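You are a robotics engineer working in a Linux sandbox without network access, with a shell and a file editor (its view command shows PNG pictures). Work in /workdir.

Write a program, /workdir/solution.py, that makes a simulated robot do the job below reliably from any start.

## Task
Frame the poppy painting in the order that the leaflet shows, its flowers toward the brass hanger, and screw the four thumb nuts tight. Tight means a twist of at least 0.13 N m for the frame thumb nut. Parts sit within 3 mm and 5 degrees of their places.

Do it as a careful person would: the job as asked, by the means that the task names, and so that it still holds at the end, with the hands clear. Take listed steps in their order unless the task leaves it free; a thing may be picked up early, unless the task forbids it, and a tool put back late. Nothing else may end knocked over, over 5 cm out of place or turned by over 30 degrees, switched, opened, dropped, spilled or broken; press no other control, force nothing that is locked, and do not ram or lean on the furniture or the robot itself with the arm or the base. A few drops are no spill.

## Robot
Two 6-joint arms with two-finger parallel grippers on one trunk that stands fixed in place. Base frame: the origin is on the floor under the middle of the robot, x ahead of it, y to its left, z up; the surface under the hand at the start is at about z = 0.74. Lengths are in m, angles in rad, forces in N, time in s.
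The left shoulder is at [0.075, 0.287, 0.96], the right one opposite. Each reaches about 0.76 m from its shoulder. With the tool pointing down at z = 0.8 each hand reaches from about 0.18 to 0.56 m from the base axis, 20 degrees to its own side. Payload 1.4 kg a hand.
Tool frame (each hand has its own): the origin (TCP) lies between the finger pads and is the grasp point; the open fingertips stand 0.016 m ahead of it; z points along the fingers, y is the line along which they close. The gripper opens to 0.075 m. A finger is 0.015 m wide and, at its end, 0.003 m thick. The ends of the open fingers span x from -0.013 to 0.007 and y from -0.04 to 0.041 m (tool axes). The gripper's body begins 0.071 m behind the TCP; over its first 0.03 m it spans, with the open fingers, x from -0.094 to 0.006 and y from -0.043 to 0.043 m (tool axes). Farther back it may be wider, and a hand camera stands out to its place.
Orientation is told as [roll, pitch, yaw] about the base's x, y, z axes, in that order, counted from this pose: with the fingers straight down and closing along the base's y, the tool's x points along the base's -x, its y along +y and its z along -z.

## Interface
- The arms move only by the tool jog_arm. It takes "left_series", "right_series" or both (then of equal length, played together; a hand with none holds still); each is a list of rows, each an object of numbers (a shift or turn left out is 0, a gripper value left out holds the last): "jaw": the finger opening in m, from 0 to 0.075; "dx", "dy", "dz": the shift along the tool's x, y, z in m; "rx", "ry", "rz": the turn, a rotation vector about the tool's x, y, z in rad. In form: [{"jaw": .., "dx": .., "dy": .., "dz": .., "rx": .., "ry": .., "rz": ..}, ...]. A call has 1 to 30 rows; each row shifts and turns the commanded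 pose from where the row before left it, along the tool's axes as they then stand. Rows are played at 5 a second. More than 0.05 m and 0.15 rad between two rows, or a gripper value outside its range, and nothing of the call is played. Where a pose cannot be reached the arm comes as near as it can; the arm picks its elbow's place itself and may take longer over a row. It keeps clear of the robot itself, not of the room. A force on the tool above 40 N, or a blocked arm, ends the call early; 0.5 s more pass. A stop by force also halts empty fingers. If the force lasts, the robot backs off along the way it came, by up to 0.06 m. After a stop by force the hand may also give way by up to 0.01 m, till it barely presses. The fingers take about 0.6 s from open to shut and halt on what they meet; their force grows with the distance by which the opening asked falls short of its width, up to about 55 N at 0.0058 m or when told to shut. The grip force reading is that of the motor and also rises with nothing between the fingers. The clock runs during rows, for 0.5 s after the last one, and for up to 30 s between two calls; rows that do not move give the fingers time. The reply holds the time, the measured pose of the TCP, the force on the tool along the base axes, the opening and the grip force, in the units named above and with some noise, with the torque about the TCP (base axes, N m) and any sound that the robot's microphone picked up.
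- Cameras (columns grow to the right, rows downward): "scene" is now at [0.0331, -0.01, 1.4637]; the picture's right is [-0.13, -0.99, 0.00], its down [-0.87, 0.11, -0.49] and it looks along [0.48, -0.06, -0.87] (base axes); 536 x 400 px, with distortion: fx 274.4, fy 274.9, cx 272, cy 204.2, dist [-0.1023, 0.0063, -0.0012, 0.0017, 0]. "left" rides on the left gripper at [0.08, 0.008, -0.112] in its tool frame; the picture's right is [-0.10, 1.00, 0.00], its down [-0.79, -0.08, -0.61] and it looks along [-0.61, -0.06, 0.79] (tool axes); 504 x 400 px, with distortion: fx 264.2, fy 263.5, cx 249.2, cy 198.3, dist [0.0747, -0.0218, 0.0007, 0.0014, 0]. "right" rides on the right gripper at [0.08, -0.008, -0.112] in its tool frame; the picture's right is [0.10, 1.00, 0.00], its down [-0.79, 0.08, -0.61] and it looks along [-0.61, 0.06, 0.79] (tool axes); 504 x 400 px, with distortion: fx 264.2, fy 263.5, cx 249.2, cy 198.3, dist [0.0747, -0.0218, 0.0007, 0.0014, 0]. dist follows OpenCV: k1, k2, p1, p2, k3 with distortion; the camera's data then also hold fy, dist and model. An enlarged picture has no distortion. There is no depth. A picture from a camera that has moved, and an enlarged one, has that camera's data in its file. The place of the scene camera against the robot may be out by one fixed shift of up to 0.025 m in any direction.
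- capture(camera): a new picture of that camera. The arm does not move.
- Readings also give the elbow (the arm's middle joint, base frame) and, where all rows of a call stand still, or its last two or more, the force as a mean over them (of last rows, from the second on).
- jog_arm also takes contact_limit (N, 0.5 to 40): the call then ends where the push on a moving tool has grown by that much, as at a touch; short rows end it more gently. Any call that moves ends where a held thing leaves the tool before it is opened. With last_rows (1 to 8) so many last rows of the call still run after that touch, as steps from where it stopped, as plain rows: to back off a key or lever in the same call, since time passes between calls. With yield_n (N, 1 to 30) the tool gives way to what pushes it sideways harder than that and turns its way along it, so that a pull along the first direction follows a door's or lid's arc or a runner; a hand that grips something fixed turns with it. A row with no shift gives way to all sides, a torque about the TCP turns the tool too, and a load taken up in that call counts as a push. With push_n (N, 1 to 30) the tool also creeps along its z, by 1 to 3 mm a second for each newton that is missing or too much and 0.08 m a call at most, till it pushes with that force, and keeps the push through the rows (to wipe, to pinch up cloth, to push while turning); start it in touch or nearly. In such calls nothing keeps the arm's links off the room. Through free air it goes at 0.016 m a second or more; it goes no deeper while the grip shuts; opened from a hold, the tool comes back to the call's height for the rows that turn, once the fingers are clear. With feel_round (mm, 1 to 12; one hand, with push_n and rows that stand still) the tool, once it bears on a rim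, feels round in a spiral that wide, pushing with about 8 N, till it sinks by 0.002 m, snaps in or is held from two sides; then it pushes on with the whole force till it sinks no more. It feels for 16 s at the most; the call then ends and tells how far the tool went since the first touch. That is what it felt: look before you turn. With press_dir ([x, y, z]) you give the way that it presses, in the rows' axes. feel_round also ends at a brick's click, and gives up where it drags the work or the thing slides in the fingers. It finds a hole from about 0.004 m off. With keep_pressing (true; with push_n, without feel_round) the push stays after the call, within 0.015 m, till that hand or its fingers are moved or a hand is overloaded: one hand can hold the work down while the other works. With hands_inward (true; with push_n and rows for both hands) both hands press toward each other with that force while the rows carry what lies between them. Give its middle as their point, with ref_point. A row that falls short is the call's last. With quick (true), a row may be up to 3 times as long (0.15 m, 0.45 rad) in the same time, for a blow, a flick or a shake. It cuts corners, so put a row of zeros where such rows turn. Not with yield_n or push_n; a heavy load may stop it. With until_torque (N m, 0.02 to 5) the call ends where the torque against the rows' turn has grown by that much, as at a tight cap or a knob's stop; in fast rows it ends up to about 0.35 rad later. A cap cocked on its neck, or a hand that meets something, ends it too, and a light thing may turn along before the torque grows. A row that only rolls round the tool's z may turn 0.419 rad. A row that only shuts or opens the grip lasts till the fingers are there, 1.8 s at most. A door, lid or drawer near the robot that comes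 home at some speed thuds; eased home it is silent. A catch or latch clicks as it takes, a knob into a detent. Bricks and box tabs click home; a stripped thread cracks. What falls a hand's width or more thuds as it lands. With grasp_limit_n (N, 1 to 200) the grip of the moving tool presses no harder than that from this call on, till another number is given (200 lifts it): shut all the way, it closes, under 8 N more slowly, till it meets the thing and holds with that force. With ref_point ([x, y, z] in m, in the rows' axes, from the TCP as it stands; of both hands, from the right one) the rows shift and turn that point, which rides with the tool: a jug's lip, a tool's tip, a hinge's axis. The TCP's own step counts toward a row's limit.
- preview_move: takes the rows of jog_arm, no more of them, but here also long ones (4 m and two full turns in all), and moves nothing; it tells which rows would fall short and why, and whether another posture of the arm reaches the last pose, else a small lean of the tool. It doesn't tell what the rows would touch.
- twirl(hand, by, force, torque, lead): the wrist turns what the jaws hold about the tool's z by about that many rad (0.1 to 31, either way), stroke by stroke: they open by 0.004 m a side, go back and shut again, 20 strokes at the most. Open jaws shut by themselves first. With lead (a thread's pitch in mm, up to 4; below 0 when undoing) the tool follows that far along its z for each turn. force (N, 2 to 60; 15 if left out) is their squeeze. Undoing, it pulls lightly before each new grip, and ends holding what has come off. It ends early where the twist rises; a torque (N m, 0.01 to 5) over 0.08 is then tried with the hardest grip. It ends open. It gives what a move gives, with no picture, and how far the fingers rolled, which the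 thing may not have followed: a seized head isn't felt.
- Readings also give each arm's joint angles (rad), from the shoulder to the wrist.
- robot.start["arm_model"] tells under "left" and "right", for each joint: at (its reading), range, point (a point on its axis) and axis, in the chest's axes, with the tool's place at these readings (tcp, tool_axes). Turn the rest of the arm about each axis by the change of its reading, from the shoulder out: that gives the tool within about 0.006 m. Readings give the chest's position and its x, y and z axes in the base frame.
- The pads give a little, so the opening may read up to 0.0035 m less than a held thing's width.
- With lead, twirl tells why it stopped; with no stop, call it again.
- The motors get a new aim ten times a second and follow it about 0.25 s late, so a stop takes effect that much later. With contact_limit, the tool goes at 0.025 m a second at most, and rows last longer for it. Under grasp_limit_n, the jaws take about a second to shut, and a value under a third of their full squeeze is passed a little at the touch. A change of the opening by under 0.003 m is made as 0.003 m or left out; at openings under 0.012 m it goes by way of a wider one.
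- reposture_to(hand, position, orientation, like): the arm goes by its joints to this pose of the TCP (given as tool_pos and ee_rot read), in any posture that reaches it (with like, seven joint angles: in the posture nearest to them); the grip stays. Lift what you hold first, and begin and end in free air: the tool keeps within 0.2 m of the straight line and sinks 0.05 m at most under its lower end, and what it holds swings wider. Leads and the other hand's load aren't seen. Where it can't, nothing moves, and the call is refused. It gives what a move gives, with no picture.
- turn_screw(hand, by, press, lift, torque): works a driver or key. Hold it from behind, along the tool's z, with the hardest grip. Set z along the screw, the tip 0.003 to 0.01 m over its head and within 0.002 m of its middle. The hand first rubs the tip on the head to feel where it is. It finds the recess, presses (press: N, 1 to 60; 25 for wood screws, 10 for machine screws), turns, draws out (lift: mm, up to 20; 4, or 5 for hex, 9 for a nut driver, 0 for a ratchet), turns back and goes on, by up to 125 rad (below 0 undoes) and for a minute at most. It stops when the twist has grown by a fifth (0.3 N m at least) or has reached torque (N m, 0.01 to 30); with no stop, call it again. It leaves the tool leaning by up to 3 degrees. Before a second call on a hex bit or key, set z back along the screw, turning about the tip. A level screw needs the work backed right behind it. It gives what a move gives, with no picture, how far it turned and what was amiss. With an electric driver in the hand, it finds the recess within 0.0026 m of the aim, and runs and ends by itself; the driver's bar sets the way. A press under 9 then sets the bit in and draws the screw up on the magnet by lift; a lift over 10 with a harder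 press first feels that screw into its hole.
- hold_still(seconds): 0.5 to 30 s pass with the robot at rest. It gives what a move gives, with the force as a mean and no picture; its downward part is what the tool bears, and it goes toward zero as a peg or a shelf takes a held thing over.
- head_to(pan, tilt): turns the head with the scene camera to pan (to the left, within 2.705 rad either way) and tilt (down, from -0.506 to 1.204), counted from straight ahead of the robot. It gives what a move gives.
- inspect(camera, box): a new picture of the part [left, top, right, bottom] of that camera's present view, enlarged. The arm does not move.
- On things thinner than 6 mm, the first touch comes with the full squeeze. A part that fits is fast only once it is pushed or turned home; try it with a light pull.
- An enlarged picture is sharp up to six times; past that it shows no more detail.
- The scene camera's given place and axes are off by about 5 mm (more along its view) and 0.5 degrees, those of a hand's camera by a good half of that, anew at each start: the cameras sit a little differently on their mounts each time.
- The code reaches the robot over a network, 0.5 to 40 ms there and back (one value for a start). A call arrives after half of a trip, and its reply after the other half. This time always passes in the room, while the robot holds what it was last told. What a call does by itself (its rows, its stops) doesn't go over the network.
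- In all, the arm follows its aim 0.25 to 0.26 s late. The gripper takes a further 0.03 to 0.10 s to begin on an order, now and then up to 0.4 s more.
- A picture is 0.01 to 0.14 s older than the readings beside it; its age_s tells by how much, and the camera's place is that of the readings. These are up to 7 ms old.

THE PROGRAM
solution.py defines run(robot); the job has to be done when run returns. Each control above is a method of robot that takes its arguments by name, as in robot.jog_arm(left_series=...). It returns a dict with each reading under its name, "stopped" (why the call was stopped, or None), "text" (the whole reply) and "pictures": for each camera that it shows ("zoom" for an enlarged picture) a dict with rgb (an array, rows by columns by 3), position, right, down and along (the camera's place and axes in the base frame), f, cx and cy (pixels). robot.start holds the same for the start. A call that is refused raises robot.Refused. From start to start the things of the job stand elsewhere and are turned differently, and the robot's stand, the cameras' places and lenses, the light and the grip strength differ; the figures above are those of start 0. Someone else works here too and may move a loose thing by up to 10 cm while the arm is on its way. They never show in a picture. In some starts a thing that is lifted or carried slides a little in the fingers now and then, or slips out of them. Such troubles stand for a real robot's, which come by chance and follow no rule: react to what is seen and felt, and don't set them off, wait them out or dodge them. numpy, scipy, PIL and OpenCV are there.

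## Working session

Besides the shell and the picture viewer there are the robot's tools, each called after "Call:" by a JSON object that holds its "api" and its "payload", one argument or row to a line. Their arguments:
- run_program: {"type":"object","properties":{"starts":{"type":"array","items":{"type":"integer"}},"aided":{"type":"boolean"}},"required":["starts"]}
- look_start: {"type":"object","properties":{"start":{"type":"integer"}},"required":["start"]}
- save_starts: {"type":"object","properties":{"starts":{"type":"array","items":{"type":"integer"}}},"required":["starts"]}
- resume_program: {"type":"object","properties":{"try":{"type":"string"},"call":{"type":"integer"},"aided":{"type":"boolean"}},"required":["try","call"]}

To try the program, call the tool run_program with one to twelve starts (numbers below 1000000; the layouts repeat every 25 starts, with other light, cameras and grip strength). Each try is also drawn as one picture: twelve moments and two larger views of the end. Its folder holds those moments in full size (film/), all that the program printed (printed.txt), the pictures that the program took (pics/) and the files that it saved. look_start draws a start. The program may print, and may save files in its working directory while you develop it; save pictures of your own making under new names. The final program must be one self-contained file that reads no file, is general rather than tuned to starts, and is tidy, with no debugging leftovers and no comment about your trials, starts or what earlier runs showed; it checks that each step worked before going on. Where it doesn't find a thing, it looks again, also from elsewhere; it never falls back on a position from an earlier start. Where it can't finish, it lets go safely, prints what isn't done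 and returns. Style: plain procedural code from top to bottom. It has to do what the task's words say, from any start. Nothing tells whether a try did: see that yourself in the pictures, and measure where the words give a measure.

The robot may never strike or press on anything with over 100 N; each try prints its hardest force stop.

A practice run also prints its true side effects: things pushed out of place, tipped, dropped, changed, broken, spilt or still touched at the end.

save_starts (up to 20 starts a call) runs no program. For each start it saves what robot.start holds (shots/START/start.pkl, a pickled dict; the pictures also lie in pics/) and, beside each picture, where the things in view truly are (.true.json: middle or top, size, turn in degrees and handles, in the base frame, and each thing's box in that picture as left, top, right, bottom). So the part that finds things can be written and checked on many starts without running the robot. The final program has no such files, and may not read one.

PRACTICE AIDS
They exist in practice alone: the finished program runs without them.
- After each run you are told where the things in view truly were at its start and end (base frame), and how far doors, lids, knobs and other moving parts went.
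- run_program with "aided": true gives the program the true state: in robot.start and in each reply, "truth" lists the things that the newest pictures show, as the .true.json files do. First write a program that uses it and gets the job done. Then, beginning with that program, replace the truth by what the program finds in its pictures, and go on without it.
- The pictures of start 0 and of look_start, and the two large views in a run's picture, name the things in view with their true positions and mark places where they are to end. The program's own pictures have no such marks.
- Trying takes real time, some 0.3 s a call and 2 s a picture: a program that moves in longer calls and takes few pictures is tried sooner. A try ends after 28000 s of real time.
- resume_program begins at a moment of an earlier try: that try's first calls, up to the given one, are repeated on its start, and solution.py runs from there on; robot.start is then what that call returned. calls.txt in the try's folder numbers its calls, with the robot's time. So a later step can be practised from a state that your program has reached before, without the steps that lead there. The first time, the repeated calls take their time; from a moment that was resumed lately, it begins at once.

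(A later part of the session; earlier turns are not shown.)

```bash
cd /workdir/dev; cat vis.py
```

```text
# ---------------------------------------------------------------- the parts
# Each part has x along its long side and its origin in the middle of its underside.

COLOURS = {
    'table': (165, 148, 104), 'board': (152, 112, 58), 'walnut': (88, 54, 37), 'red': (170, 48, 40),
    'cream': (205, 197, 165), 'gilt': (188, 138, 28), 'rail': (175, 130, 80), 'brass': (172, 122, 28),
    'glass': (88, 132, 102), 'glazed red': (100, 66, 54), 'glazed cream': (132, 124, 97), 'unsure': (165, 148, 104)}
PAINT = {name: i for i, name in enumerate(COLOURS)}
LOG_COLOUR = np.log(np.array(list(COLOURS.values()), float))

SHEET_X, SHEET_Y = 0.075, 0.055
FRAME_X, FRAME_Y, FRAME_H = 0.096, 0.076, 0.012
WINDOW_X, WINDOW_Y = 0.068, 0.048
FLOOR_H, WALL_H, WALL_W, GAP_X, GAP_Y = 0.008, 0.023, 0.02, 0.022, 0.019
FRAME_TOP = WALL_H + FRAME_H
STUD_X, STUD_Y, STUD_R, STUD_H = 0.085, 0.065, 0.0025, 0.045
REST_H = 0.014
NUT_R, NUT_H, COLLAR_H, HOLE_R = 0.011, 0.013, 0.003, 0.0029
BORDER = {'red': (0.021, 0.020), 'cream': (0.017, 0.016), 'gilt': (0.011, 0.011)}
THICK = {'painting': 0.003, 'red': 0.003, 'cream': 0.003, 'gilt': 0.003, 'pane': 0.002}
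CORNERS = [(1, 1), (-1, 1), (-1, -1), (1, -1)]
SQUARE = np.array([[i, j, 0.0] for i, j in CORNERS])


def block(x0, x1, y0, y1, z0, z1, top, side=None):
    return [min(x0, x1), min(y0, y1), z0, max(x0, x1), max(y0, y1), z1, PAINT[top], PAINT[side or top]]


def ring(a, b, c, d, h, top, side=None):
    return ([block(-a, a, s * d, s * b, 0, h, top, side) for s in (1, -1)]
            + [block(s * c, s * a, -d, d, 0, h, top, side) for s in (1, -1)])


def shape_of(kind):
    """Blocks and upright rods (x, y, radius, foot, top, paint) that make up a part."""
    blocks, rods = [], []
    if kind == 'back':
        blocks = [block(-FRAME_X, FRAME_X, -FRAME_Y, FRAME_Y, 0, FLOOR_H, 'board', 'unsure'),
                  block(-0.012, 0.012, FRAME_Y, FRAME_Y + 0.024, 0, 0.002, 'unsure')]
        for i, j in CORNERS:
            blocks.append(block(i * GAP_X, i * FRAME_X, j * (FRAME_Y - WALL_W), j * FRAME_Y, FLOOR_H, WALL_H, 'walnut'))
            blocks.append(block(i * (FRAME_X - WALL_W), i * FRAME_X, j * GAP_Y, j * FRAME_Y, FLOOR_H, WALL_H, 'walnut'))
            rods.append([i * STUD_X, j * STUD_Y, STUD_R, WALL_H, STUD_H - 0.0018, PAINT['brass']])
    elif kind == 'frame':
        blocks = ring(FRAME_X, FRAME_Y, WINDOW_X, WINDOW_Y, FRAME_H, 'walnut')
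    elif kind == 'painting':
        blocks = [block(-SHEET_X, SHEET_X, -SHEET_Y, SHEET_Y, 0, THICK[kind], 'cream', 'table')]
    elif kind == 'pane':
        blocks = ring(SHEET_X, SHEET_Y, SHEET_X - 0.0015, SHEET_Y - 0.0015, THICK[kind], 'glass')
    elif kind in BORDER:
        blocks = ring(SHEET_X, SHEET_Y, SHEET_X - BORDER[kind][0], SHEET_Y - BORDER[kind][1], THICK[kind], kind,
                      'table')
    elif kind == 'rest':
        blocks = [block(s * 0.027, s * 0.043, -0.053, 0.053, 0, REST_H, 'rail') for s in (1, -1)]
        blocks.append(block(-0.027, 0.027, -0.008, 0.008, 0, 0.006, 'rail'))
    elif kind == 'nut':
        rods = [[0, 0, NUT_R, COLLAR_H, NUT_H, PAINT['brass']], [0, 0, 0.0075, 0, COLLAR_H, PAINT['unsure']]]
    return np.array(blocks).reshape(-1, 8), np.array(rods).reshape(-1, 6)


def part(kind, T):
    """A part at a pose. Its filling is what lies in it: that hides things, but its outline is not looked for."""
    blocks, rods = shape_of(kind)
    return {'kind': kind, 'T': T, 'blocks': blocks, 'rods': rods, 'filling': []}


def box(T, *sides):
    return dict(part('box', T), blocks=np.array([block(*sides, 'unsure')]))


# ---------------------------------------------------------------- pictures

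GAMMA = 2.2


def view_of(picture):
    """A picture with its camera's pose as a matrix."""
    axes = np.column_stack([picture['right'], picture['down'], picture['along']])
    return {'rgb': np.asarray(picture['rgb'], np.float32), 'T': pose(picture['position'], turn(turn_of(axes))),
            'f': np.array([picture['f'], picture.get('fy', picture['f'])]),
            'c': np.array([picture['cx'], picture['cy']]), 'dist': picture.get('dist'), 'blind': None}


def bend(view, xy):
    if view['dist'] is None:
        return xy
    k1, k2, p1, p2, k3 = view['dist']
    x, y = xy[..., 0], xy[..., 1]
    r = np.minimum(x * x + y * y, 2.2)
    s = 1 + k1 * r + k2 * r * r + k3 * r ** 3
    return np.stack([x * s + 2 * p1 * x * y + p2 * (r + 2 * x * x), y * s + p1 * (r + 2 * y * y) + 2 * p2 * x * y], -1)


def project(view, X):
    d = apply(inv(view['T']), X)
    return bend(view, d[..., :2] / np.maximum(d[..., 2:], 1e-3)) * view['f'] + view['c']


def rays(view, uv):
    seen = (np.asarray(uv, float) - view['c']) / view['f']
    xy = seen
    for _ in range(0 if view['dist'] is None else 10):
        xy = xy + seen - bend(view, xy)
    d = np.concatenate([xy, np.ones_like(xy[..., :1])], -1) @ view['T'][:3, :3].T
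    return d / norm(d, axis=-1, keepdims=True)


def on_level(view, uv, z):
    d, eye = rays(view, uv), view['T'][:3, 3]
    return eye + d * ((z - eye[2]) / d[..., 2:])


def in_view(view, uv, margin=0):
    size = np.array(view['rgb'].shape[1::-1])
    return ((uv >= margin) & (uv <= size - 1 - margin)).all(-1)


def sample(image, uv):
    maps = np.asarray(uv, np.float32).reshape(uv.shape[0], -1, 2)
    out = cv2.remap(image, maps, None, cv2.INTER_LINEAR, borderMode=cv2.BORDER_REPLICATE)
    return out.reshape(uv.shape[:-1] + image.shape[2:])


def trace(things, eye, d):
    """Distance and paint of the first surface along each ray."""
    far = np.where(d[:, 2] < -1e-6, (TABLE - eye[2]) / np.minimum(d[:, 2], -1e-6), 9.0)
    paint = np.full(len(d), PAINT['table'])
    for thing in things:
        o, v = apply(inv(thing['T']), eye), d @ thing['T'][:3, :3] + 1e-12
        for b in list(thing['blocks']) + thing['filling']:
            t0, t1 = (b[:3] - o) / v, (b[3:6] - o) / v
            enter = np.minimum(t0, t1)
            t = enter.max(1)
            hit = (t <= np.maximum(t0, t1).min(1)) & (t > 0) & (t < far)
            far = np.where(hit, t, far)
            paint = np.where(hit, np.where(enter.argmax(1) == 2, b[6], b[7]), paint)
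        for x, y, r, z0, z1, colour in thing['rods']:
            a, e = (v[:, :2] ** 2).sum(1), o[:2] - [x, y]
            mid = -(v[:, :2] @ e) / a
            square = mid ** 2 - (e @ e - r * r) / a
            half = np.sqrt(np.maximum(square, 0))
            t0, t1 = (z0 - o[2]) / v[:, 2], (z1 - o[2]) / v[:, 2]
            t = np.maximum(mid - half, np.minimum(t0, t1))
            hit = (square > 0) & (t <= np.minimum(mid + half, np.maximum(t0, t1))) & (t > 0) & (t < far)
            far, paint = np.where(hit, t, far), np.where(hit, colour, paint)
    return far, paint.astype(int)


def edge_points(thing, eye, step):
    """Points on all edges of a part, and the edges' directions, in the part's own axes."""
    points, along = [], []

    def line(a, b):
        n = max(1, int(norm(b - a) / step))
        points.append(a + (b - a) * ((np.arange(n) + 0.5) / n)[:, None])
        along.append(np.tile((b - a) / norm(b - a), (n, 1)))

    for b in thing['blocks']:
        for k in range(3):
            if b[3 + k] - b[k] < 0.004:
                continue
            for i in (0, 3):
                for j in (0, 3):
                    a = b[:3].copy()
                    a[(k + 1) % 3], a[(k + 2) % 3] = b[(k + 1) % 3 + i], b[(k + 2) % 3 + j]
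                    line(a, a + np.eye(3)[k] * (b[3 + k] - b[k]))
    o = apply(inv(thing['T']), eye)
    for x, y, r, z0, z1, _ in thing['rods']:
        a = np.linspace(0, 2 * np.pi, max(12, int(4 * np.pi * r / step)), endpoint=False)
        for z in (z0, z1) if z1 - z0 > 0.001 else (z1,):
            points.append(np.column_stack([x + r * np.cos(a), y + r * np.sin(a), z + 0 * a]))
            along.append(np.column_stack([-np.sin(a), np.cos(a), 0 * a]))
        reach = np.hypot(o[0] - x, o[1] - y)
        if z1 - z0 > 0.001 and reach > r:
            for s in (1, -1):
                a = np.arctan2(o[1] - y, o[0] - x) + s * np.arccos(r / reach)
                foot = np.array([x + r * np.cos(a), y + r * np.sin(a), z0])
                line(foot, foot + UP * (z1 - z0))
    return np.vstack(points), np.vstack(along)


def outline(view, movers, others, spacing=5.0):
    """The visible edges between unlike colours: points, picture normals and expected colour steps."""
    eye = view['T'][:3, 3]
    X, tangent = [], []
    for thing in movers:
        step = spacing * max(norm(thing['T'][:3, 3] - eye), 0.1) / view['f'][0]
        points, along = edge_points(thing, eye, max(step, 0.0008))
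        X.append(apply(thing['T'], points))
        tangent.append(along @ thing['T'][:3, :3].T)
    X, tangent = np.vstack(X), np.vstack(tangent)
    uv = project(view, X)
    t = project(view, X + 1e-4 * tangent) - uv
    depth = (X - eye) @ view['T'][:3, 2]
    keep = in_view(view, uv, -25) & (depth > 0.03) & (norm(t, axis=1) * depth > 0.3e-4 * view['f'][0])
    X, uv, t, depth = X[keep], uv[keep], t[keep], depth[keep]
    n = t[:, ::-1] * [1, -1] / norm(t, axis=1, keepdims=True)
    things, distance = movers + others, norm(X - eye, axis=1)
    far0, paint0 = trace(things, eye, rays(view, uv - 0.15 * n))
    far1, paint1 = trace(things, eye, rays(view, uv + 0.15 * n))
    step = LOG_COLOUR[paint1] - LOG_COLOUR[paint0]
    keep = (np.abs(np.minimum(far0, far1) - distance) < 0.001 + depth / view['f'][0]) & (norm(step, axis=1) > 0.3)
    keep &= (paint0 != PAINT['unsure']) & (paint1 != PAINT['unsure'])
    return X[keep], n[keep], step[keep]


def likeness(change, step):
    """How well changes of log colour match the expected steps. Shadows count little at coloured edges."""
    hue = norm(step - step.mean(-1, keepdims=True), axis=-1, keepdims=True)
    drop = np.where(hue > 0.6 * np.abs(step.sum(-1, keepdims=True)) / 3 ** 0.5, 0.85, 0.0)
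    step, change = step - drop * step.mean(-1, keepdims=True), change - drop * change.mean(-1, keepdims=True)
    size = norm(step, axis=-1)
    signal = (change * step).sum(-1) / size
    stray = np.sqrt(np.maximum((change ** 2).sum(-1) - signal ** 2, 0))
    return np.clip((signal - stray) / np.minimum(size, 1.0), 0, None)


def find_edges(view, X, n, step, reach):
    """Offset of the best matching edge from each point, its strength, and whether the point can be seen."""
    offsets = np.arange(-reach - 3, reach + 4)
    line = project(view, X)[:, None] + offsets[:, None] * n[:, None]
    side = n[:, None, ::-1] * [1, -1]
    colour = sum(sample(view['rgb'], line + k * side) for k in (-1, 0, 1)) / 3 + 4
    usable = in_view(view, line, 1)
    if view['blind'] is not None:
        usable &= sample(view['blind'], line) < 0.1
    usable = usable[:, 5:-1] & usable[:, 1:-5] & usable[:, 3:-3]
    wide = likeness(np.log(colour[:, 5:-1] / colour[:, 1:-5]), step[:, None]) * usable
    narrow = likeness(np.log(colour[:, 4:-2] / colour[:, 2:-4]), step[:, None])
    offsets = offsets[3:-3]
    best = (np.minimum(wide, 0.8) * np.sqrt(narrow) * np.exp(-0.7 * (offsets / reach) ** 2)).argmax(1)
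    rows = np.arange(len(X))
    light = (colour[rows[:, None], best[:, None] + np.arange(7)] / 100) ** GAMMA
    rise = np.diff(light, axis=1)
    whole = rise[:, 1:5].sum(1)
    weights = np.maximum(np.einsum('nkc,nc->nk', rise, whole), 0) * [0.3, 1, 1, 1, 1, 0.3]
    weights = (weights / (weights.max(1, keepdims=True) + 1e-12)) ** 2 + 1e-9
    found = offsets[best] + weights @ (np.arange(6) - 2.5) / weights.sum(1)
    return found, wide[rows, best], usable[:, reach]


def pixel_slopes(view, X, n):
    """How each point's picture moves along its normal when the point shifts."""
    uv = project(view, X)
    return np.column_stack([((project(view, X + 1e-5 * e) - uv) * n).sum(1) / 1e-5 for e in np.eye(3)])


def align(views, movers, others, pivot, spread, reaches=(8, 5, 3, 2, 2)):
    """The rigid motion about a pivot that lays the movers' outline on the pictures.

    spread gives how far each of the six parts of the motion may be expected to go. Returns the motion,
    the share of the outline that was found, the number of points found and the motion's covariance.
    """
    prior = np.diag(1 / np.asarray(spread, float) ** 2) if np.ndim(spread) == 1 else np.linalg.inv(spread)
    x, share, count, information = np.zeros(6), 0.0, 0, prior
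    for reach in reaches:
        motion = about(pivot, turn(x[3:]), x[:3])
        moved = [dict(thing, T=motion @ thing['T']) for thing in movers]
        J, offset, weight, seen, scale = [], [], [], [], []
        for view in views:
            X, n, step = outline(view, moved, others)
            if len(X):
                found, strength, usable = find_edges(view, X, n, step, reach)
                g = pixel_slopes(view, X, n)
                J.append(np.hstack([g, np.cross(X - pivot - x[:3], g)]))
                offset.append(found)
                weight.append(np.minimum(strength, 0.7) / 0.7 * (strength > 0.2))
                seen.append(usable)
                scale.append(np.full(len(X), max(1.0, view['f'][0] / 900)))
        if not J:
            break
        J, offset, weight, seen, scale = map(np.concatenate, (J, offset, weight, seen, scale))
        dx = np.zeros(6)
        for width in (reach, 0.6 * reach, 0.4 * reach, 0.3 * reach, 0.3 * reach):
            w = weight / (1 + ((offset - J @ dx) / (width * scale)) ** 2) ** 2 / scale ** 2
            information = J.T @ (J * w[:, None]) + prior
            dx = np.linalg.solve(information, J.T @ (w * offset) - prior @ x)
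        good = (weight > 0) & (np.abs(offset - J @ dx) < 0.9 * scale)
        share, count = (good & seen).sum() / max(seen.sum(), 1), int(good.sum())
        x = np.r_[x[:3] + dx[:3], turn_of(turn(dx[3:]) @ turn(x[3:]))]
    return about(pivot, turn(x[3:]), x[:3]), share, count, np.linalg.inv(information)


def lattice(*spans):
    """All combinations of some (extent, step) ranges."""
    axes = [np.arange(-int(extent / step), int(extent / step) + 1) * step for extent, step in spans]
    return np.stack(np.meshgrid(*axes, indexing='ij'), -1).reshape(-1, len(spans))


def best_motion(view, movers, others, axes, spans, blur):
    """The rigid motion whose outline fits the picture best, out of six ranges along and about the axes of a pose."""
    X, n, step = outline(view, movers, others)
    if len(X) < 8:
        return np.eye(4)
    motions, pivot = lattice(*spans) @ np.kron(np.eye(2), axes[:3, :3].T), axes[:3, 3]
    pick = np.unique(np.linspace(0, len(X) - 1, 220).astype(int))
    X, n, step = X[pick] - pivot, n[pick], step[pick]
    image = np.log(cv2.GaussianBlur(view['rgb'], (0, 0), blur / 2) + 4)
    scores = []
    for chunk in np.array_split(motions, len(motions) // 1500 + 1):
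        R = Rotation.from_rotvec(chunk[:, 3:]).as_matrix()
        uv = project(view, X @ R.transpose(0, 2, 1) + pivot + chunk[:, None, :3])
        change = sample(image, uv + blur * n) - sample(image, uv - blur * n)
        strength = np.minimum(likeness(change, step) / 0.7, 1) * in_view(view, uv)
        if view['blind'] is not None:
            strength *= sample(view['blind'], uv + blur * n) + sample(view['blind'], uv - blur * n) < 0.5
        scores.append(strength.mean(1))
    best = motions[np.concatenate(scores).argmax()]
    return about(pivot, turn(best[3:]), best[:3])


def find_disc(view, T, radius, reach):
    """The middle of a disc that differs from what lies round it, sought in the level plane of T, and its contrast."""
    step, half = radius / 14, int((reach + 1.5 * radius) / radius * 14)
    a, b = np.meshgrid(*[np.arange(-half, half + 1) * step] * 2)
    image = np.log(sample(view['rgb'], project(view, apply(T, np.stack([a, b, 0 * a], -1)))) + 6)
    i, j = np.meshgrid(*[np.arange(-18, 19)] * 2)
    r, sector = np.hypot(i, j) - 14, (np.arctan2(j, i) % (2 * np.pi) / (np.pi / 4)).astype(int)
    band = -r * np.exp(-r * r / 3.0)
    steps = []
    for k in range(8):
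        inside, outside = np.maximum(band, 0) * (sector == k), np.maximum(-band, 0) * (sector == k)
        steps.append(norm(cv2.filter2D(image, -1, inside / inside.sum() - outside / outside.sum()), axis=2))
    score = np.sqrt(steps).mean(0) ** 2 * (np.hypot(a, b) <= reach)
    peak = np.maximum(score - 0.85 * score.max(), 0)
    k = np.unravel_index(score.argmax(), score.shape)
    peak *= np.hypot(a - a[k], b - b[k]) < 4 * step
    return apply(T, [(peak * a).sum() / peak.sum(), (peak * b).sum() / peak.sum(), 0]), score.max()


def find_brass(view, top, reach):
    """Roughly where a nut's top is, from the most nut-like patch of brass near where it is expected."""
    half, middle = int((reach + 0.018) / 0.0005), top - 0.005 * UP
    a, b = np.mgrid[-half:half + 1, -half:half + 1] * 0.0005
    across = np.dstack([a, b]) @ np.linalg.svd([middle - view['T'][:3, 3]])[2][1:]
    r, g, blue = np.moveaxis(np.log(sample(view['rgb'], project(view, middle + across)) + 6), -1, 0)
    brass = g - blue - np.maximum(r - g - 0.4, 0)
    radius = np.hypot(*np.mgrid[-36:37, -36:37]) * 0.0005
    inside, outside = radius < NUT_R, (radius > NUT_R + 0.002) & (radius < 0.018)
    score = cv2.filter2D(brass, -1, inside / inside.sum() - outside / outside.sum()) - 0.3 * (np.hypot(a, b) / reach) ** 4
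    return top + across.reshape(-1, 3)[score.argmax()]


def find_pin(view, foot, radius, height, reach):
    """The level shift of a brass pin with a chamfered tip from where it is expected, and how clearly it shows."""
    a = np.linspace(0, 2 * np.pi, 24)
    circle = np.column_stack([np.cos(a), np.sin(a), 0 * a])
    top = project(view, foot + height * UP)
    size = np.ptp(project(view, foot + radius * circle)[:, 0])
    half = int(3 * size)

    def shape(wider, low):
        rings = [(radius + wider, low), (radius + wider, height - 0.0018), (radius - 0.0009 + wider, height + wider / 2)]
        uv = np.vstack([project(view, foot + r * circle + z * UP) for r, z in rings]) - top + half
        mask = np.zeros((2 * half + 1,) * 2, np.uint8)
        return cv2.fillConvexPoly(mask, cv2.convexHull((uv * 16).astype(np.int32)), 255, cv2.LINE_AA, 4) / 255

    inside = shape(0, 0.4 * height)
    outside = np.maximum(shape(0.0012, 0.5 * height) - shape(0, -height), 0)
    colour = np.clip(view['rgb'], 0, 255).astype(np.uint8)
    change = np.log(colour + 6.0) - np.log(cv2.medianBlur(colour, 2 * int(2 * size) + 1) + 6.0)
    brassy = np.clip(np.maximum(change[..., 0], 0) + np.maximum(change[..., 0] - change[..., 2], 0), 0, 0.7) / 0.7
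    fit = cv2.filter2D(brassy, -1, inside / inside.sum() - outside / outside.sum())
    shifts = lattice((reach, 0.0001), (reach, 0.0001), (0, 1))
    score = sample(fit.astype(np.float32), project(view, foot + height * UP + shifts))
    return shifts[score.argmax()], score.max()


def find_nut(view, top, reach):
    """The middle of a nut's top, from its hole and, for the distance, the width of its rim; and how clearly it shows."""
    eye = view['T'][:3, 3]
    hole, contrast = find_disc(view, pose(top), HOLE_R, reach)
    a = np.linspace(0, 2 * np.pi, 360, endpoint=False)
    spokes = np.column_stack([np.cos(a), np.sin(a), 0 * a]) @ rz(np.arctan2(*(hole - eye)[1::-1])).T
    r = np.arange(0.008, 0.014, 0.00005)
    image = np.log(sample(view['rgb'], project(view, hole + r[:, None, None] * spokes)) + 25)
    edge, r = norm(image[4:] - image[:-4], axis=2), r[2:-2]
    edge /= edge.max(0) + 0.08
    waves = np.column_stack([a * 0 + 1, np.cos(a), np.sin(a), 1 + np.cos(2 * a), np.sin(2 * a)])
    rim = np.full(len(a), r[np.convolve((edge ** 2).mean(1), np.hanning(25), 'same').argmax()])
    for width in (0.0012, 0.0008, 0.0008):
        near = edge ** 4 * (np.abs(r[:, None] - rim) < width) + 1e-9
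        weight = np.minimum(near.max(0) ** 0.25, 0.6)
        fit = np.linalg.lstsq(waves * weight[:, None], r @ near / near.sum(0) * weight, rcond=None)[0]
        rim = waves @ fit
    middle = hole + fit[1] * spokes[0] + fit[2] * spokes[90]
    return eye + (middle - eye) * NUT_R / fit[0], (contrast > 0.3) * (weight > 0.45).mean()
```

```bash
cd /workdir/dev; cat ctl.py
```

```text
# ---------------------------------------------------------------- where the hands truly are
# The readings come from the motors. Each arm's joint offsets, sag and the shift of its base are learnt
# from what its camera sees of the parts.

W = SimpleNamespace()
PLAY = np.radians(0.2)
RUN_UP = np.array([0.022, 0.014, 0.018, 0.018, 0.018, 0.018])
MODEL_MEAN = np.r_[np.zeros(6), 0.002, 0.002, 0.003, 0.003, np.zeros(5), PLAY]
MODEL_SPREAD = np.r_[0.01, 0.02, 0.02, 0.05, 0.04, 0.05, 0.001, 0.002, 0.01, 0.01, 0.015, 0.015, 0.008, 0.005, 0.005, 0.001]
FINGERTIP = np.array([0.004, 0.0022, 0.0168])
OPEN = 0.075


class Setback(Exception):
    """A step did not work. It may be tried again after a new look at the table."""


def new_arm(reply, hand):
    q, whole = np.delete(reply[hand + '_joint angles'], 2), view_of(reply['pictures'][hand])
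    return SimpleNamespace(q=q, aim=q.copy(), goal=q.copy(), way=np.zeros(6), bias=np.zeros(6), slack=0.0, jaw=OPEN,
                           twist=0.0, model=MODEL_MEAN.copy(), notes=[], fix=np.eye(4), whole=whole,
                           camera=inv(read_pose(reply, hand)) @ whole['T'], load=None, taken=None, parked=False,
                           adrift=False)


def note_readings(reply):
    for hand, arm in W.arms.items():
        q = np.delete(reply[hand + '_joint angles'], 2)
        J = jacobian(hand, q) * np.array([1, 1, 1, 0.3, 0.3, 0.3])[:, None]
        miss = gap(forward(hand, q), read_pose(reply, hand)) * [1, 1, 1, 0.3, 0.3, 0.3]
        q = q + np.linalg.solve(J.T @ J + 0.003 * np.eye(6), J.T @ miss)
        arm.q, arm.jaw, arm.twist = q, reply[hand + '_gripper_width'], reply[hand + '_moment'][2]
    return reply


def weight_torques(hand, q):
    T, points, axes = chain(hand, q)
    weights = [((points[1] + points[2]) / 2, 12, 1), ((points[2] + points[3]) / 2, 10, 2), (points[4], 7, 3),
               (apply(T, [-0.03, 0, -0.1]), 7, 4)]
    torque = np.zeros(6)
    for place, weight, last in weights:
        arms = place - points[:last + 1]
        torque[:last + 1] += weight * (arms[:, 0] * axes[:last + 1, 1] - arms[:, 1] * axes[:last + 1, 0])
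    return torque


def joint_errors(hand, q, slack, model):
    return model[:6] + np.r_[model[15] * slack, model[6:10] * weight_torques(hand, q)[1:5], 0]


def lag(hand, q):
    """How far friction holds each sliding joint behind its aim."""
    return np.array([0.0045, 0.002 + 0.0012 * abs(weight_torques(hand, q)[1]), 0.0068, 0.0085, 0.0083, 0.0077])


def base_error(hand, model):
    return about(shoulder(hand), turn([model[13], model[14], 0]), model[10:13])


def modelled(hand, q, slack, model):
    return base_error(hand, model) @ forward(hand, q + joint_errors(hand, q, slack, model))


def tool(hand):
    """The best knowledge of the tool's true pose."""
    arm = W.arms[hand]
    return arm.fix @ modelled(hand, arm.q, arm.slack, arm.model)


def joints_for(hand, T, slack=0.0):
    """The readings at which the tool truly has this pose, and their margin to the limits."""
    arm = W.arms[hand]
    true, margin = inverse(hand, inv(arm.fix @ base_error(hand, arm.model)) @ T)
    q = true - joint_errors(hand, true - arm.model[:6], slack, arm.model)
    return q, min(margin, (q - LIMITS[:, 0]).min(), (LIMITS[:, 1] - q).min(), 0.5 * (q[2] - FORE_BEND - 0.05))


def learn(hand, seen, covariance):
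    """Take in a sighting of the tool's true pose, with its covariance about the TCP."""
    arm = W.arms[hand]
    floor = np.diag(np.array([0.0007] * 3 + [0.002] * 3) ** 2)
    note = (arm.q.copy(), arm.slack, seen, np.linalg.cholesky(np.linalg.inv(covariance + floor)).T)
    if len(arm.notes) < 24:
        arm.notes.append(note)

        def misses(x):
            model = MODEL_MEAN + x * MODEL_SPREAD
            return np.concatenate([x] + [w @ gap(modelled(hand, q, slack, model), T) for q, slack, T, w in arm.notes])

        fit = least_squares(misses, (arm.model - MODEL_MEAN) / MODEL_SPREAD, loss='soft_l1', f_scale=2.5, max_nfev=4)
        arm.model = MODEL_MEAN + fit.x * MODEL_SPREAD


# ---------------------------------------------------------------- looking with the hands

def finger_mask(view, T, jaw):
    """The part of a hand camera's picture that the gripper covers."""
    mask = np.zeros(view['rgb'].shape[:2], np.uint8)
    solids = [[[x, y, z] for x in (0.008, -0.09) for y in (-0.062, 0.062) for z in (-0.066, -0.1)]]
    for s in (1, -1):
        slices = [(0.0185, -0.005, 0.004), (-0.01, -0.018, 0.0115), (-0.05, -0.05, 0.03), (-0.071, -0.085, 0.03)]
        rings = [[[x, s * (jaw / 2 + y), z] for x in (back, 0.006) for y in (-0.001, thick)] for z, back, thick in slices]
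        solids += [a + b for a, b in zip(rings, rings[1:])]
    for solid in solids:
        corners = np.clip(project(view, apply(T, solid)), -4000, 4000)
        cv2.fillConvexPoly(mask, cv2.convexHull(corners.astype(np.int32)), 1)
    return cv2.dilate(mask, np.ones((3, 3))).astype(np.float32)


def hand_view(hand, picture):
    arm, T = W.arms[hand], tool(hand)
    view = dict(view_of(picture), T=T @ arm.camera)
    view['blind'] = finger_mask(view, T, arm.jaw)
    return view


def capture(hand):
    return hand_view(hand, W.robot.capture(camera=hand)['pictures'][hand])


def enlarge(camera, points, margin=0.0):
    """An enlarged picture of the part of a camera's view that holds the points."""
    view = W.scene if camera == 'scene' else dict(W.arms[camera].whole, T=tool(camera) @ W.arms[camera].camera)
    uv, size = project(view, points), np.array(view['rgb'].shape[1::-1])
    low, high = np.clip(uv.min(0), 0, size), np.clip(uv.max(0), 0, size)
    half = size * np.clip(((high - low) / size).max() * (0.5 + margin), 1 / 12, 0.5)
    middle = np.clip((low + high) / 2, half, size - half)
    sides = [int(a) for a in np.r_[middle - half, middle + half]]
    picture = W.robot.inspect(camera=camera, box=sides)['pictures']['zoom']
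    return dict(view_of(picture), T=view['T']) if camera == 'scene' else hand_view(camera, picture)


def find_fingertips(hand, views):
    """Correct the camera's place on the hand by where the open fingertips stand in its pictures."""
    arm = W.arms[hand]
    view = dict(views[0], T=arm.camera, rgb=np.max([v['rgb'] for v in views], 0))
    across, along = np.meshgrid(np.arange(0.024, 0.056, 0.0002), np.arange(0.034, -0.014, -0.0002))
    rows, misses = [0.07 * np.eye(3)], [np.zeros(3)]
    for s in (1, -1):
        plane = np.stack([np.full_like(across, FINGERTIP[0]), s * across, along], -1)
        light = sample(view['rgb'], project(view, plane))[..., 0] ** GAMMA
        dark = np.percentile(light, 4)
        labels = cv2.connectedComponents((light < dark + 0.12 * (np.median(light) - dark)).astype(np.uint8))[1]
        core = labels == np.bincount(labels[-1][labels[-1] > 0], minlength=1).argmax()
        ground = cv2.dilate(light, np.ones((17, 17)))
        finger = core | (cv2.dilate(core.astype(np.uint8), np.ones((11, 11))) > 0) & (light < (dark + ground) / 2)
        top = np.nonzero(finger.any(1))[0].min()
        seen = np.array([FINGERTIP[0], s * across[top:top + 12][finger[top:top + 12]].mean(), along[top, 0]])
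        ray = (seen - arm.camera[:3, 3]) / norm(seen - arm.camera[:3, 3])
        rows.append(np.eye(3) - np.outer(ray, ray))
        misses.append(rows[-1] @ (FINGERTIP * [1, s, 1] + [0, s * arm.jaw / 2, 0] - seen))
    rows, misses = np.vstack(rows), np.concatenate(misses)
    shift = np.linalg.lstsq(rows, misses, rcond=None)[0]
    trail('tips', hand, shift * 1000, norm(rows @ shift - misses) * 1000)
    if norm(rows @ shift - misses) > 0.0016:
        raise Setback(f'the {hand} camera does not show its fingertips clearly')
    arm.camera = shifted(arm.camera, shift)


def scenery(but=()):
    return [thing for name, thing in W.parts.items() if name not in but]


def held():
    return [arm.load[0] for arm in W.arms.values() if arm.load]


def carry_loads():
    for hand, arm in W.arms.items():
        if arm.load:
            W.parts[arm.load[0]]['T'] = tool(hand) @ arm.load[1]


def locate(hand, view, names=None, wide=0.0):
    """Find the hand's true pose from the named parts in its picture. wide is the angle by which it may be out.

    Returns the share of their outline that shows, or 0. A wide look at all parts also teaches the arm's model.
    """
    arm, study, rough = W.arms[hand], wide and not names, wide > 0.05
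    carry_loads()
    names = [n for n in names or W.parts if n not in held() and W.parts[n]['kind'] != 'rest']
    movers, others, T = [W.parts[n] for n in names], scenery(names), tool(hand)

    def seen_from(T):
        if arm.load:
            W.parts[arm.load[0]]['T'] = T @ arm.load[1]
        return dict(view, T=T @ arm.camera)

    if wide:
        turns = [(0, 1)] * 3 + [(wide, 0.013), (wide, 0.013), (wide * 0.8, 0.03)]
        T = inv(best_motion(seen_from(T), movers, others, T @ arm.camera, turns, 3)) @ T
        spread, reaches = ((0.02, 0.05), (14, 10, 6)) if rough else ((0.0035, 0.008), (10, 6))
        T = inv(align([seen_from(T)], movers, others, T[:3, 3], np.repeat(spread, 3), reaches)[0]) @ T
    spread = np.repeat([0.003, 0.02 if rough else 0.006], 3)
    motion, share, count, covariance = align([seen_from(T)], movers, others, T[:3, 3], spread, (7, 4, 3, 2))
    T = inv(motion) @ T
    seen = share > 0.5 and count > (100 if study else 30) or share > 0.62 and count > 15 and not wide
    seen &= rough or norm(gap(tool(hand), T)[:3]) < 0.016 and norm(gap(tool(hand), T)[3:]) < 0.045
    trail('locate', hand, share=share, count=count, off=gap(tool(hand), T) * 1000, views=[seen_from(T)], things=(movers, others))
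    if seen:
        if study:
            learn(hand, T, covariance)
        arm.fix = T @ inv(modelled(hand, arm.q, arm.slack, arm.model))
    carry_loads()
    return share * seen


# ---------------------------------------------------------------- moving

def row_between(A, B):
    D = inv(A) @ B
    return dict(zip(('dx', 'dy', 'dz', 'rx', 'ry', 'rz'), np.r_[D[:3, 3], turn_of(D[:3, :3])].tolist()))


def play(hand, aims, jaw=None, **options):
    """Send the arm through joint aims, one row each. Returns why it was stopped, or None."""
    arm = W.arms[hand]
    for first in range(0, len(aims), 30):
        chunk = [arm.aim] + list(aims[first:first + 30])
        poses = [forward(hand, q) for q in chunk]
        rows = [row_between(a, b) for a, b in zip(poses, poses[1:])]
        if jaw is not None:
            for row, width in zip(rows, np.broadcast_to(jaw, len(aims))[first:]):
                row['jaw'] = float(width)
        reply = note_readings(W.robot.jog_arm(**{hand + '_series': rows}, **options))
        arm.aim, arm.parked = chunk[-1], False
        stop = reply['stopped'] or ('out of reach' if 'out of reach' in reply['text'] else '')
        if stop:
            trail('stopped', hand, why=reply['stopped'] or [line for line in reply['text'].splitlines() if 'out of reach' in line])
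            arm.aim, arm.goal, arm.way, arm.bias, arm.adrift = arm.q.copy(), arm.q.copy(), np.zeros(6), np.zeros(6), True
            break
    carry_loads()
    if arm.load and 'left the tool' in stop:
        name, arm.load = arm.load[0], None
        raise Setback(f'the {name} slipped out of the fingers')
    return stop


def renew_aim(hand):
    """After a stop, make sure from which pose the robot counts the next rows. For free air only."""
    arm = W.arms[hand]
    T = forward(hand, arm.aim)
    try:
        note_readings(W.robot.reposture_to(hand=hand, position=T[:3, 3].tolist(), like=np.insert(arm.aim, 2, 0).tolist(),
                                           orientation=Rotation.from_matrix(T[:3, :3] @ DOWN).as_euler('xyz').tolist()))
        arm.adrift = False
    except W.robot.Refused as reason:
        print('The aim could not be renewed:', reason)


def follow(hand, path, jaw=None, **options):
    """Lead the joints along a path of readings, each aimed ahead by what its friction holds it back."""
    arm = W.arms[hand]
    aims, mark = [], arm.goal.copy()
    longest = np.array([0.045, 0.135]) * (2.9 if options.get('quick') else 1)
    for q in path:
        moving = (q - mark) * arm.way > 0
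        moving |= np.abs(q - mark) > 0.003
        arm.way, mark = np.where(moving, np.sign(q - mark), arm.way), np.where(moving, q, mark)
        aim, last = mark + arm.bias + lag(hand, mark) * arm.way, aims[-1] if aims else arm.aim
        step = gap(forward(hand, last), forward(hand, aim))
        count = int((norm(step.reshape(2, 3), axis=1) / longest).max()) + 1
        aims += [last + (aim - last) * (k + 1) / count for k in range(count)]
    arm.goal, arm.slack = mark, -arm.way[0]
    if np.ndim(jaw):
        jaw = np.interp(np.linspace(0, 1, len(aims)), np.linspace(0, 1, len(jaw)), jaw)
    return play(hand, aims, jaw, **options)


def take_up_miss(hand, share=1.0):
    """In free air, what the joints fell short by is added to their later aims."""
    arm = W.arms[hand]
    arm.bias = np.clip(arm.bias + share * (arm.goal - arm.q), -0.04, 0.04)
    arm.goal = arm.aim - arm.bias - lag(hand, arm.goal) * arm.way


def intended(hand):
    arm = W.arms[hand]
    return arm.fix @ modelled(hand, arm.goal, arm.slack, arm.model)


def through(hand, poses, jaw=None, **options):
    """Move the tool through true poses, one row each."""
    arm = W.arms[hand]
    path, slack, last = [], arm.slack, arm.goal
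    for T in poses:
        q = joints_for(hand, T, slack)[0]
        if abs(q[0] - last[0]) > 0.003:
            slack, last = -np.sign(q[0] - last[0]), q
            q = joints_for(hand, T, slack)[0]
        path.append(q)
    return follow(hand, path, jaw, **options)


def steps(A, B, step):
    d = gap(A, B)
    count = int(max(norm(d[:3]) / step, norm(d[3:]) / (4 * step))) + 1
    return [blend(A, B, (k + 1) / count) for k in range(count)]


def line(hand, T, step=0.02, jaw=None, **options):
    """Move the tool straight to a true pose."""
    return through(hand, steps(intended(hand), T, step), jaw, **options)


def miss_of(hand, T, point=(0, 0, 0)):
    now = tool(hand)
    return np.r_[apply(T, point) - apply(now, point), gap(now, T)[3:]]


def settle(hand, goal, back, near_enough, look=None, tries=5):
    """Come to goal() from the side of back, look, and come again with a better aim until near_enough().

    Every joint arrives sliding, and the same way each time, which makes the arrival repeatable.
    """
    arm = W.arms[hand]
    stroke = joints_for(hand, goal())[0] - joints_for(hand, shifted(goal(), back))[0]
    way = np.where(np.abs(stroke) > 0.002, np.sign(stroke), np.where(arm.way < 0, -1.0, 1.0))
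    run_up = np.maximum(RUN_UP - np.abs(stroke), 0) * way
    q = joints_for(hand, goal(), -way[0])[0]
    for attempt in range(tries):
        path = [q - s * stroke for s in (0.5, 1.0) if attempt]
        path += [q - stroke - s * run_up for s in (1.0, 1.0, 0.6, 0.3, 0.0)]
        count = 4 + int(norm(back) / 0.008)
        if follow(hand, path + [q - stroke * (1 - (k + 1) / count) ** 1.4 for k in range(count)]):
            return False
        if look:
            look()
        done = near_enough()
        if done:
            break
        q = q + (0.6 if attempt else 1.0) * (joints_for(hand, goal(), -way[0])[0] - arm.q)
    take_up_miss(hand)
    return done


def set_jaw(hand, width, rows=2, **options):
    return play(hand, [W.arms[hand].aim] * rows, width, **options)
```

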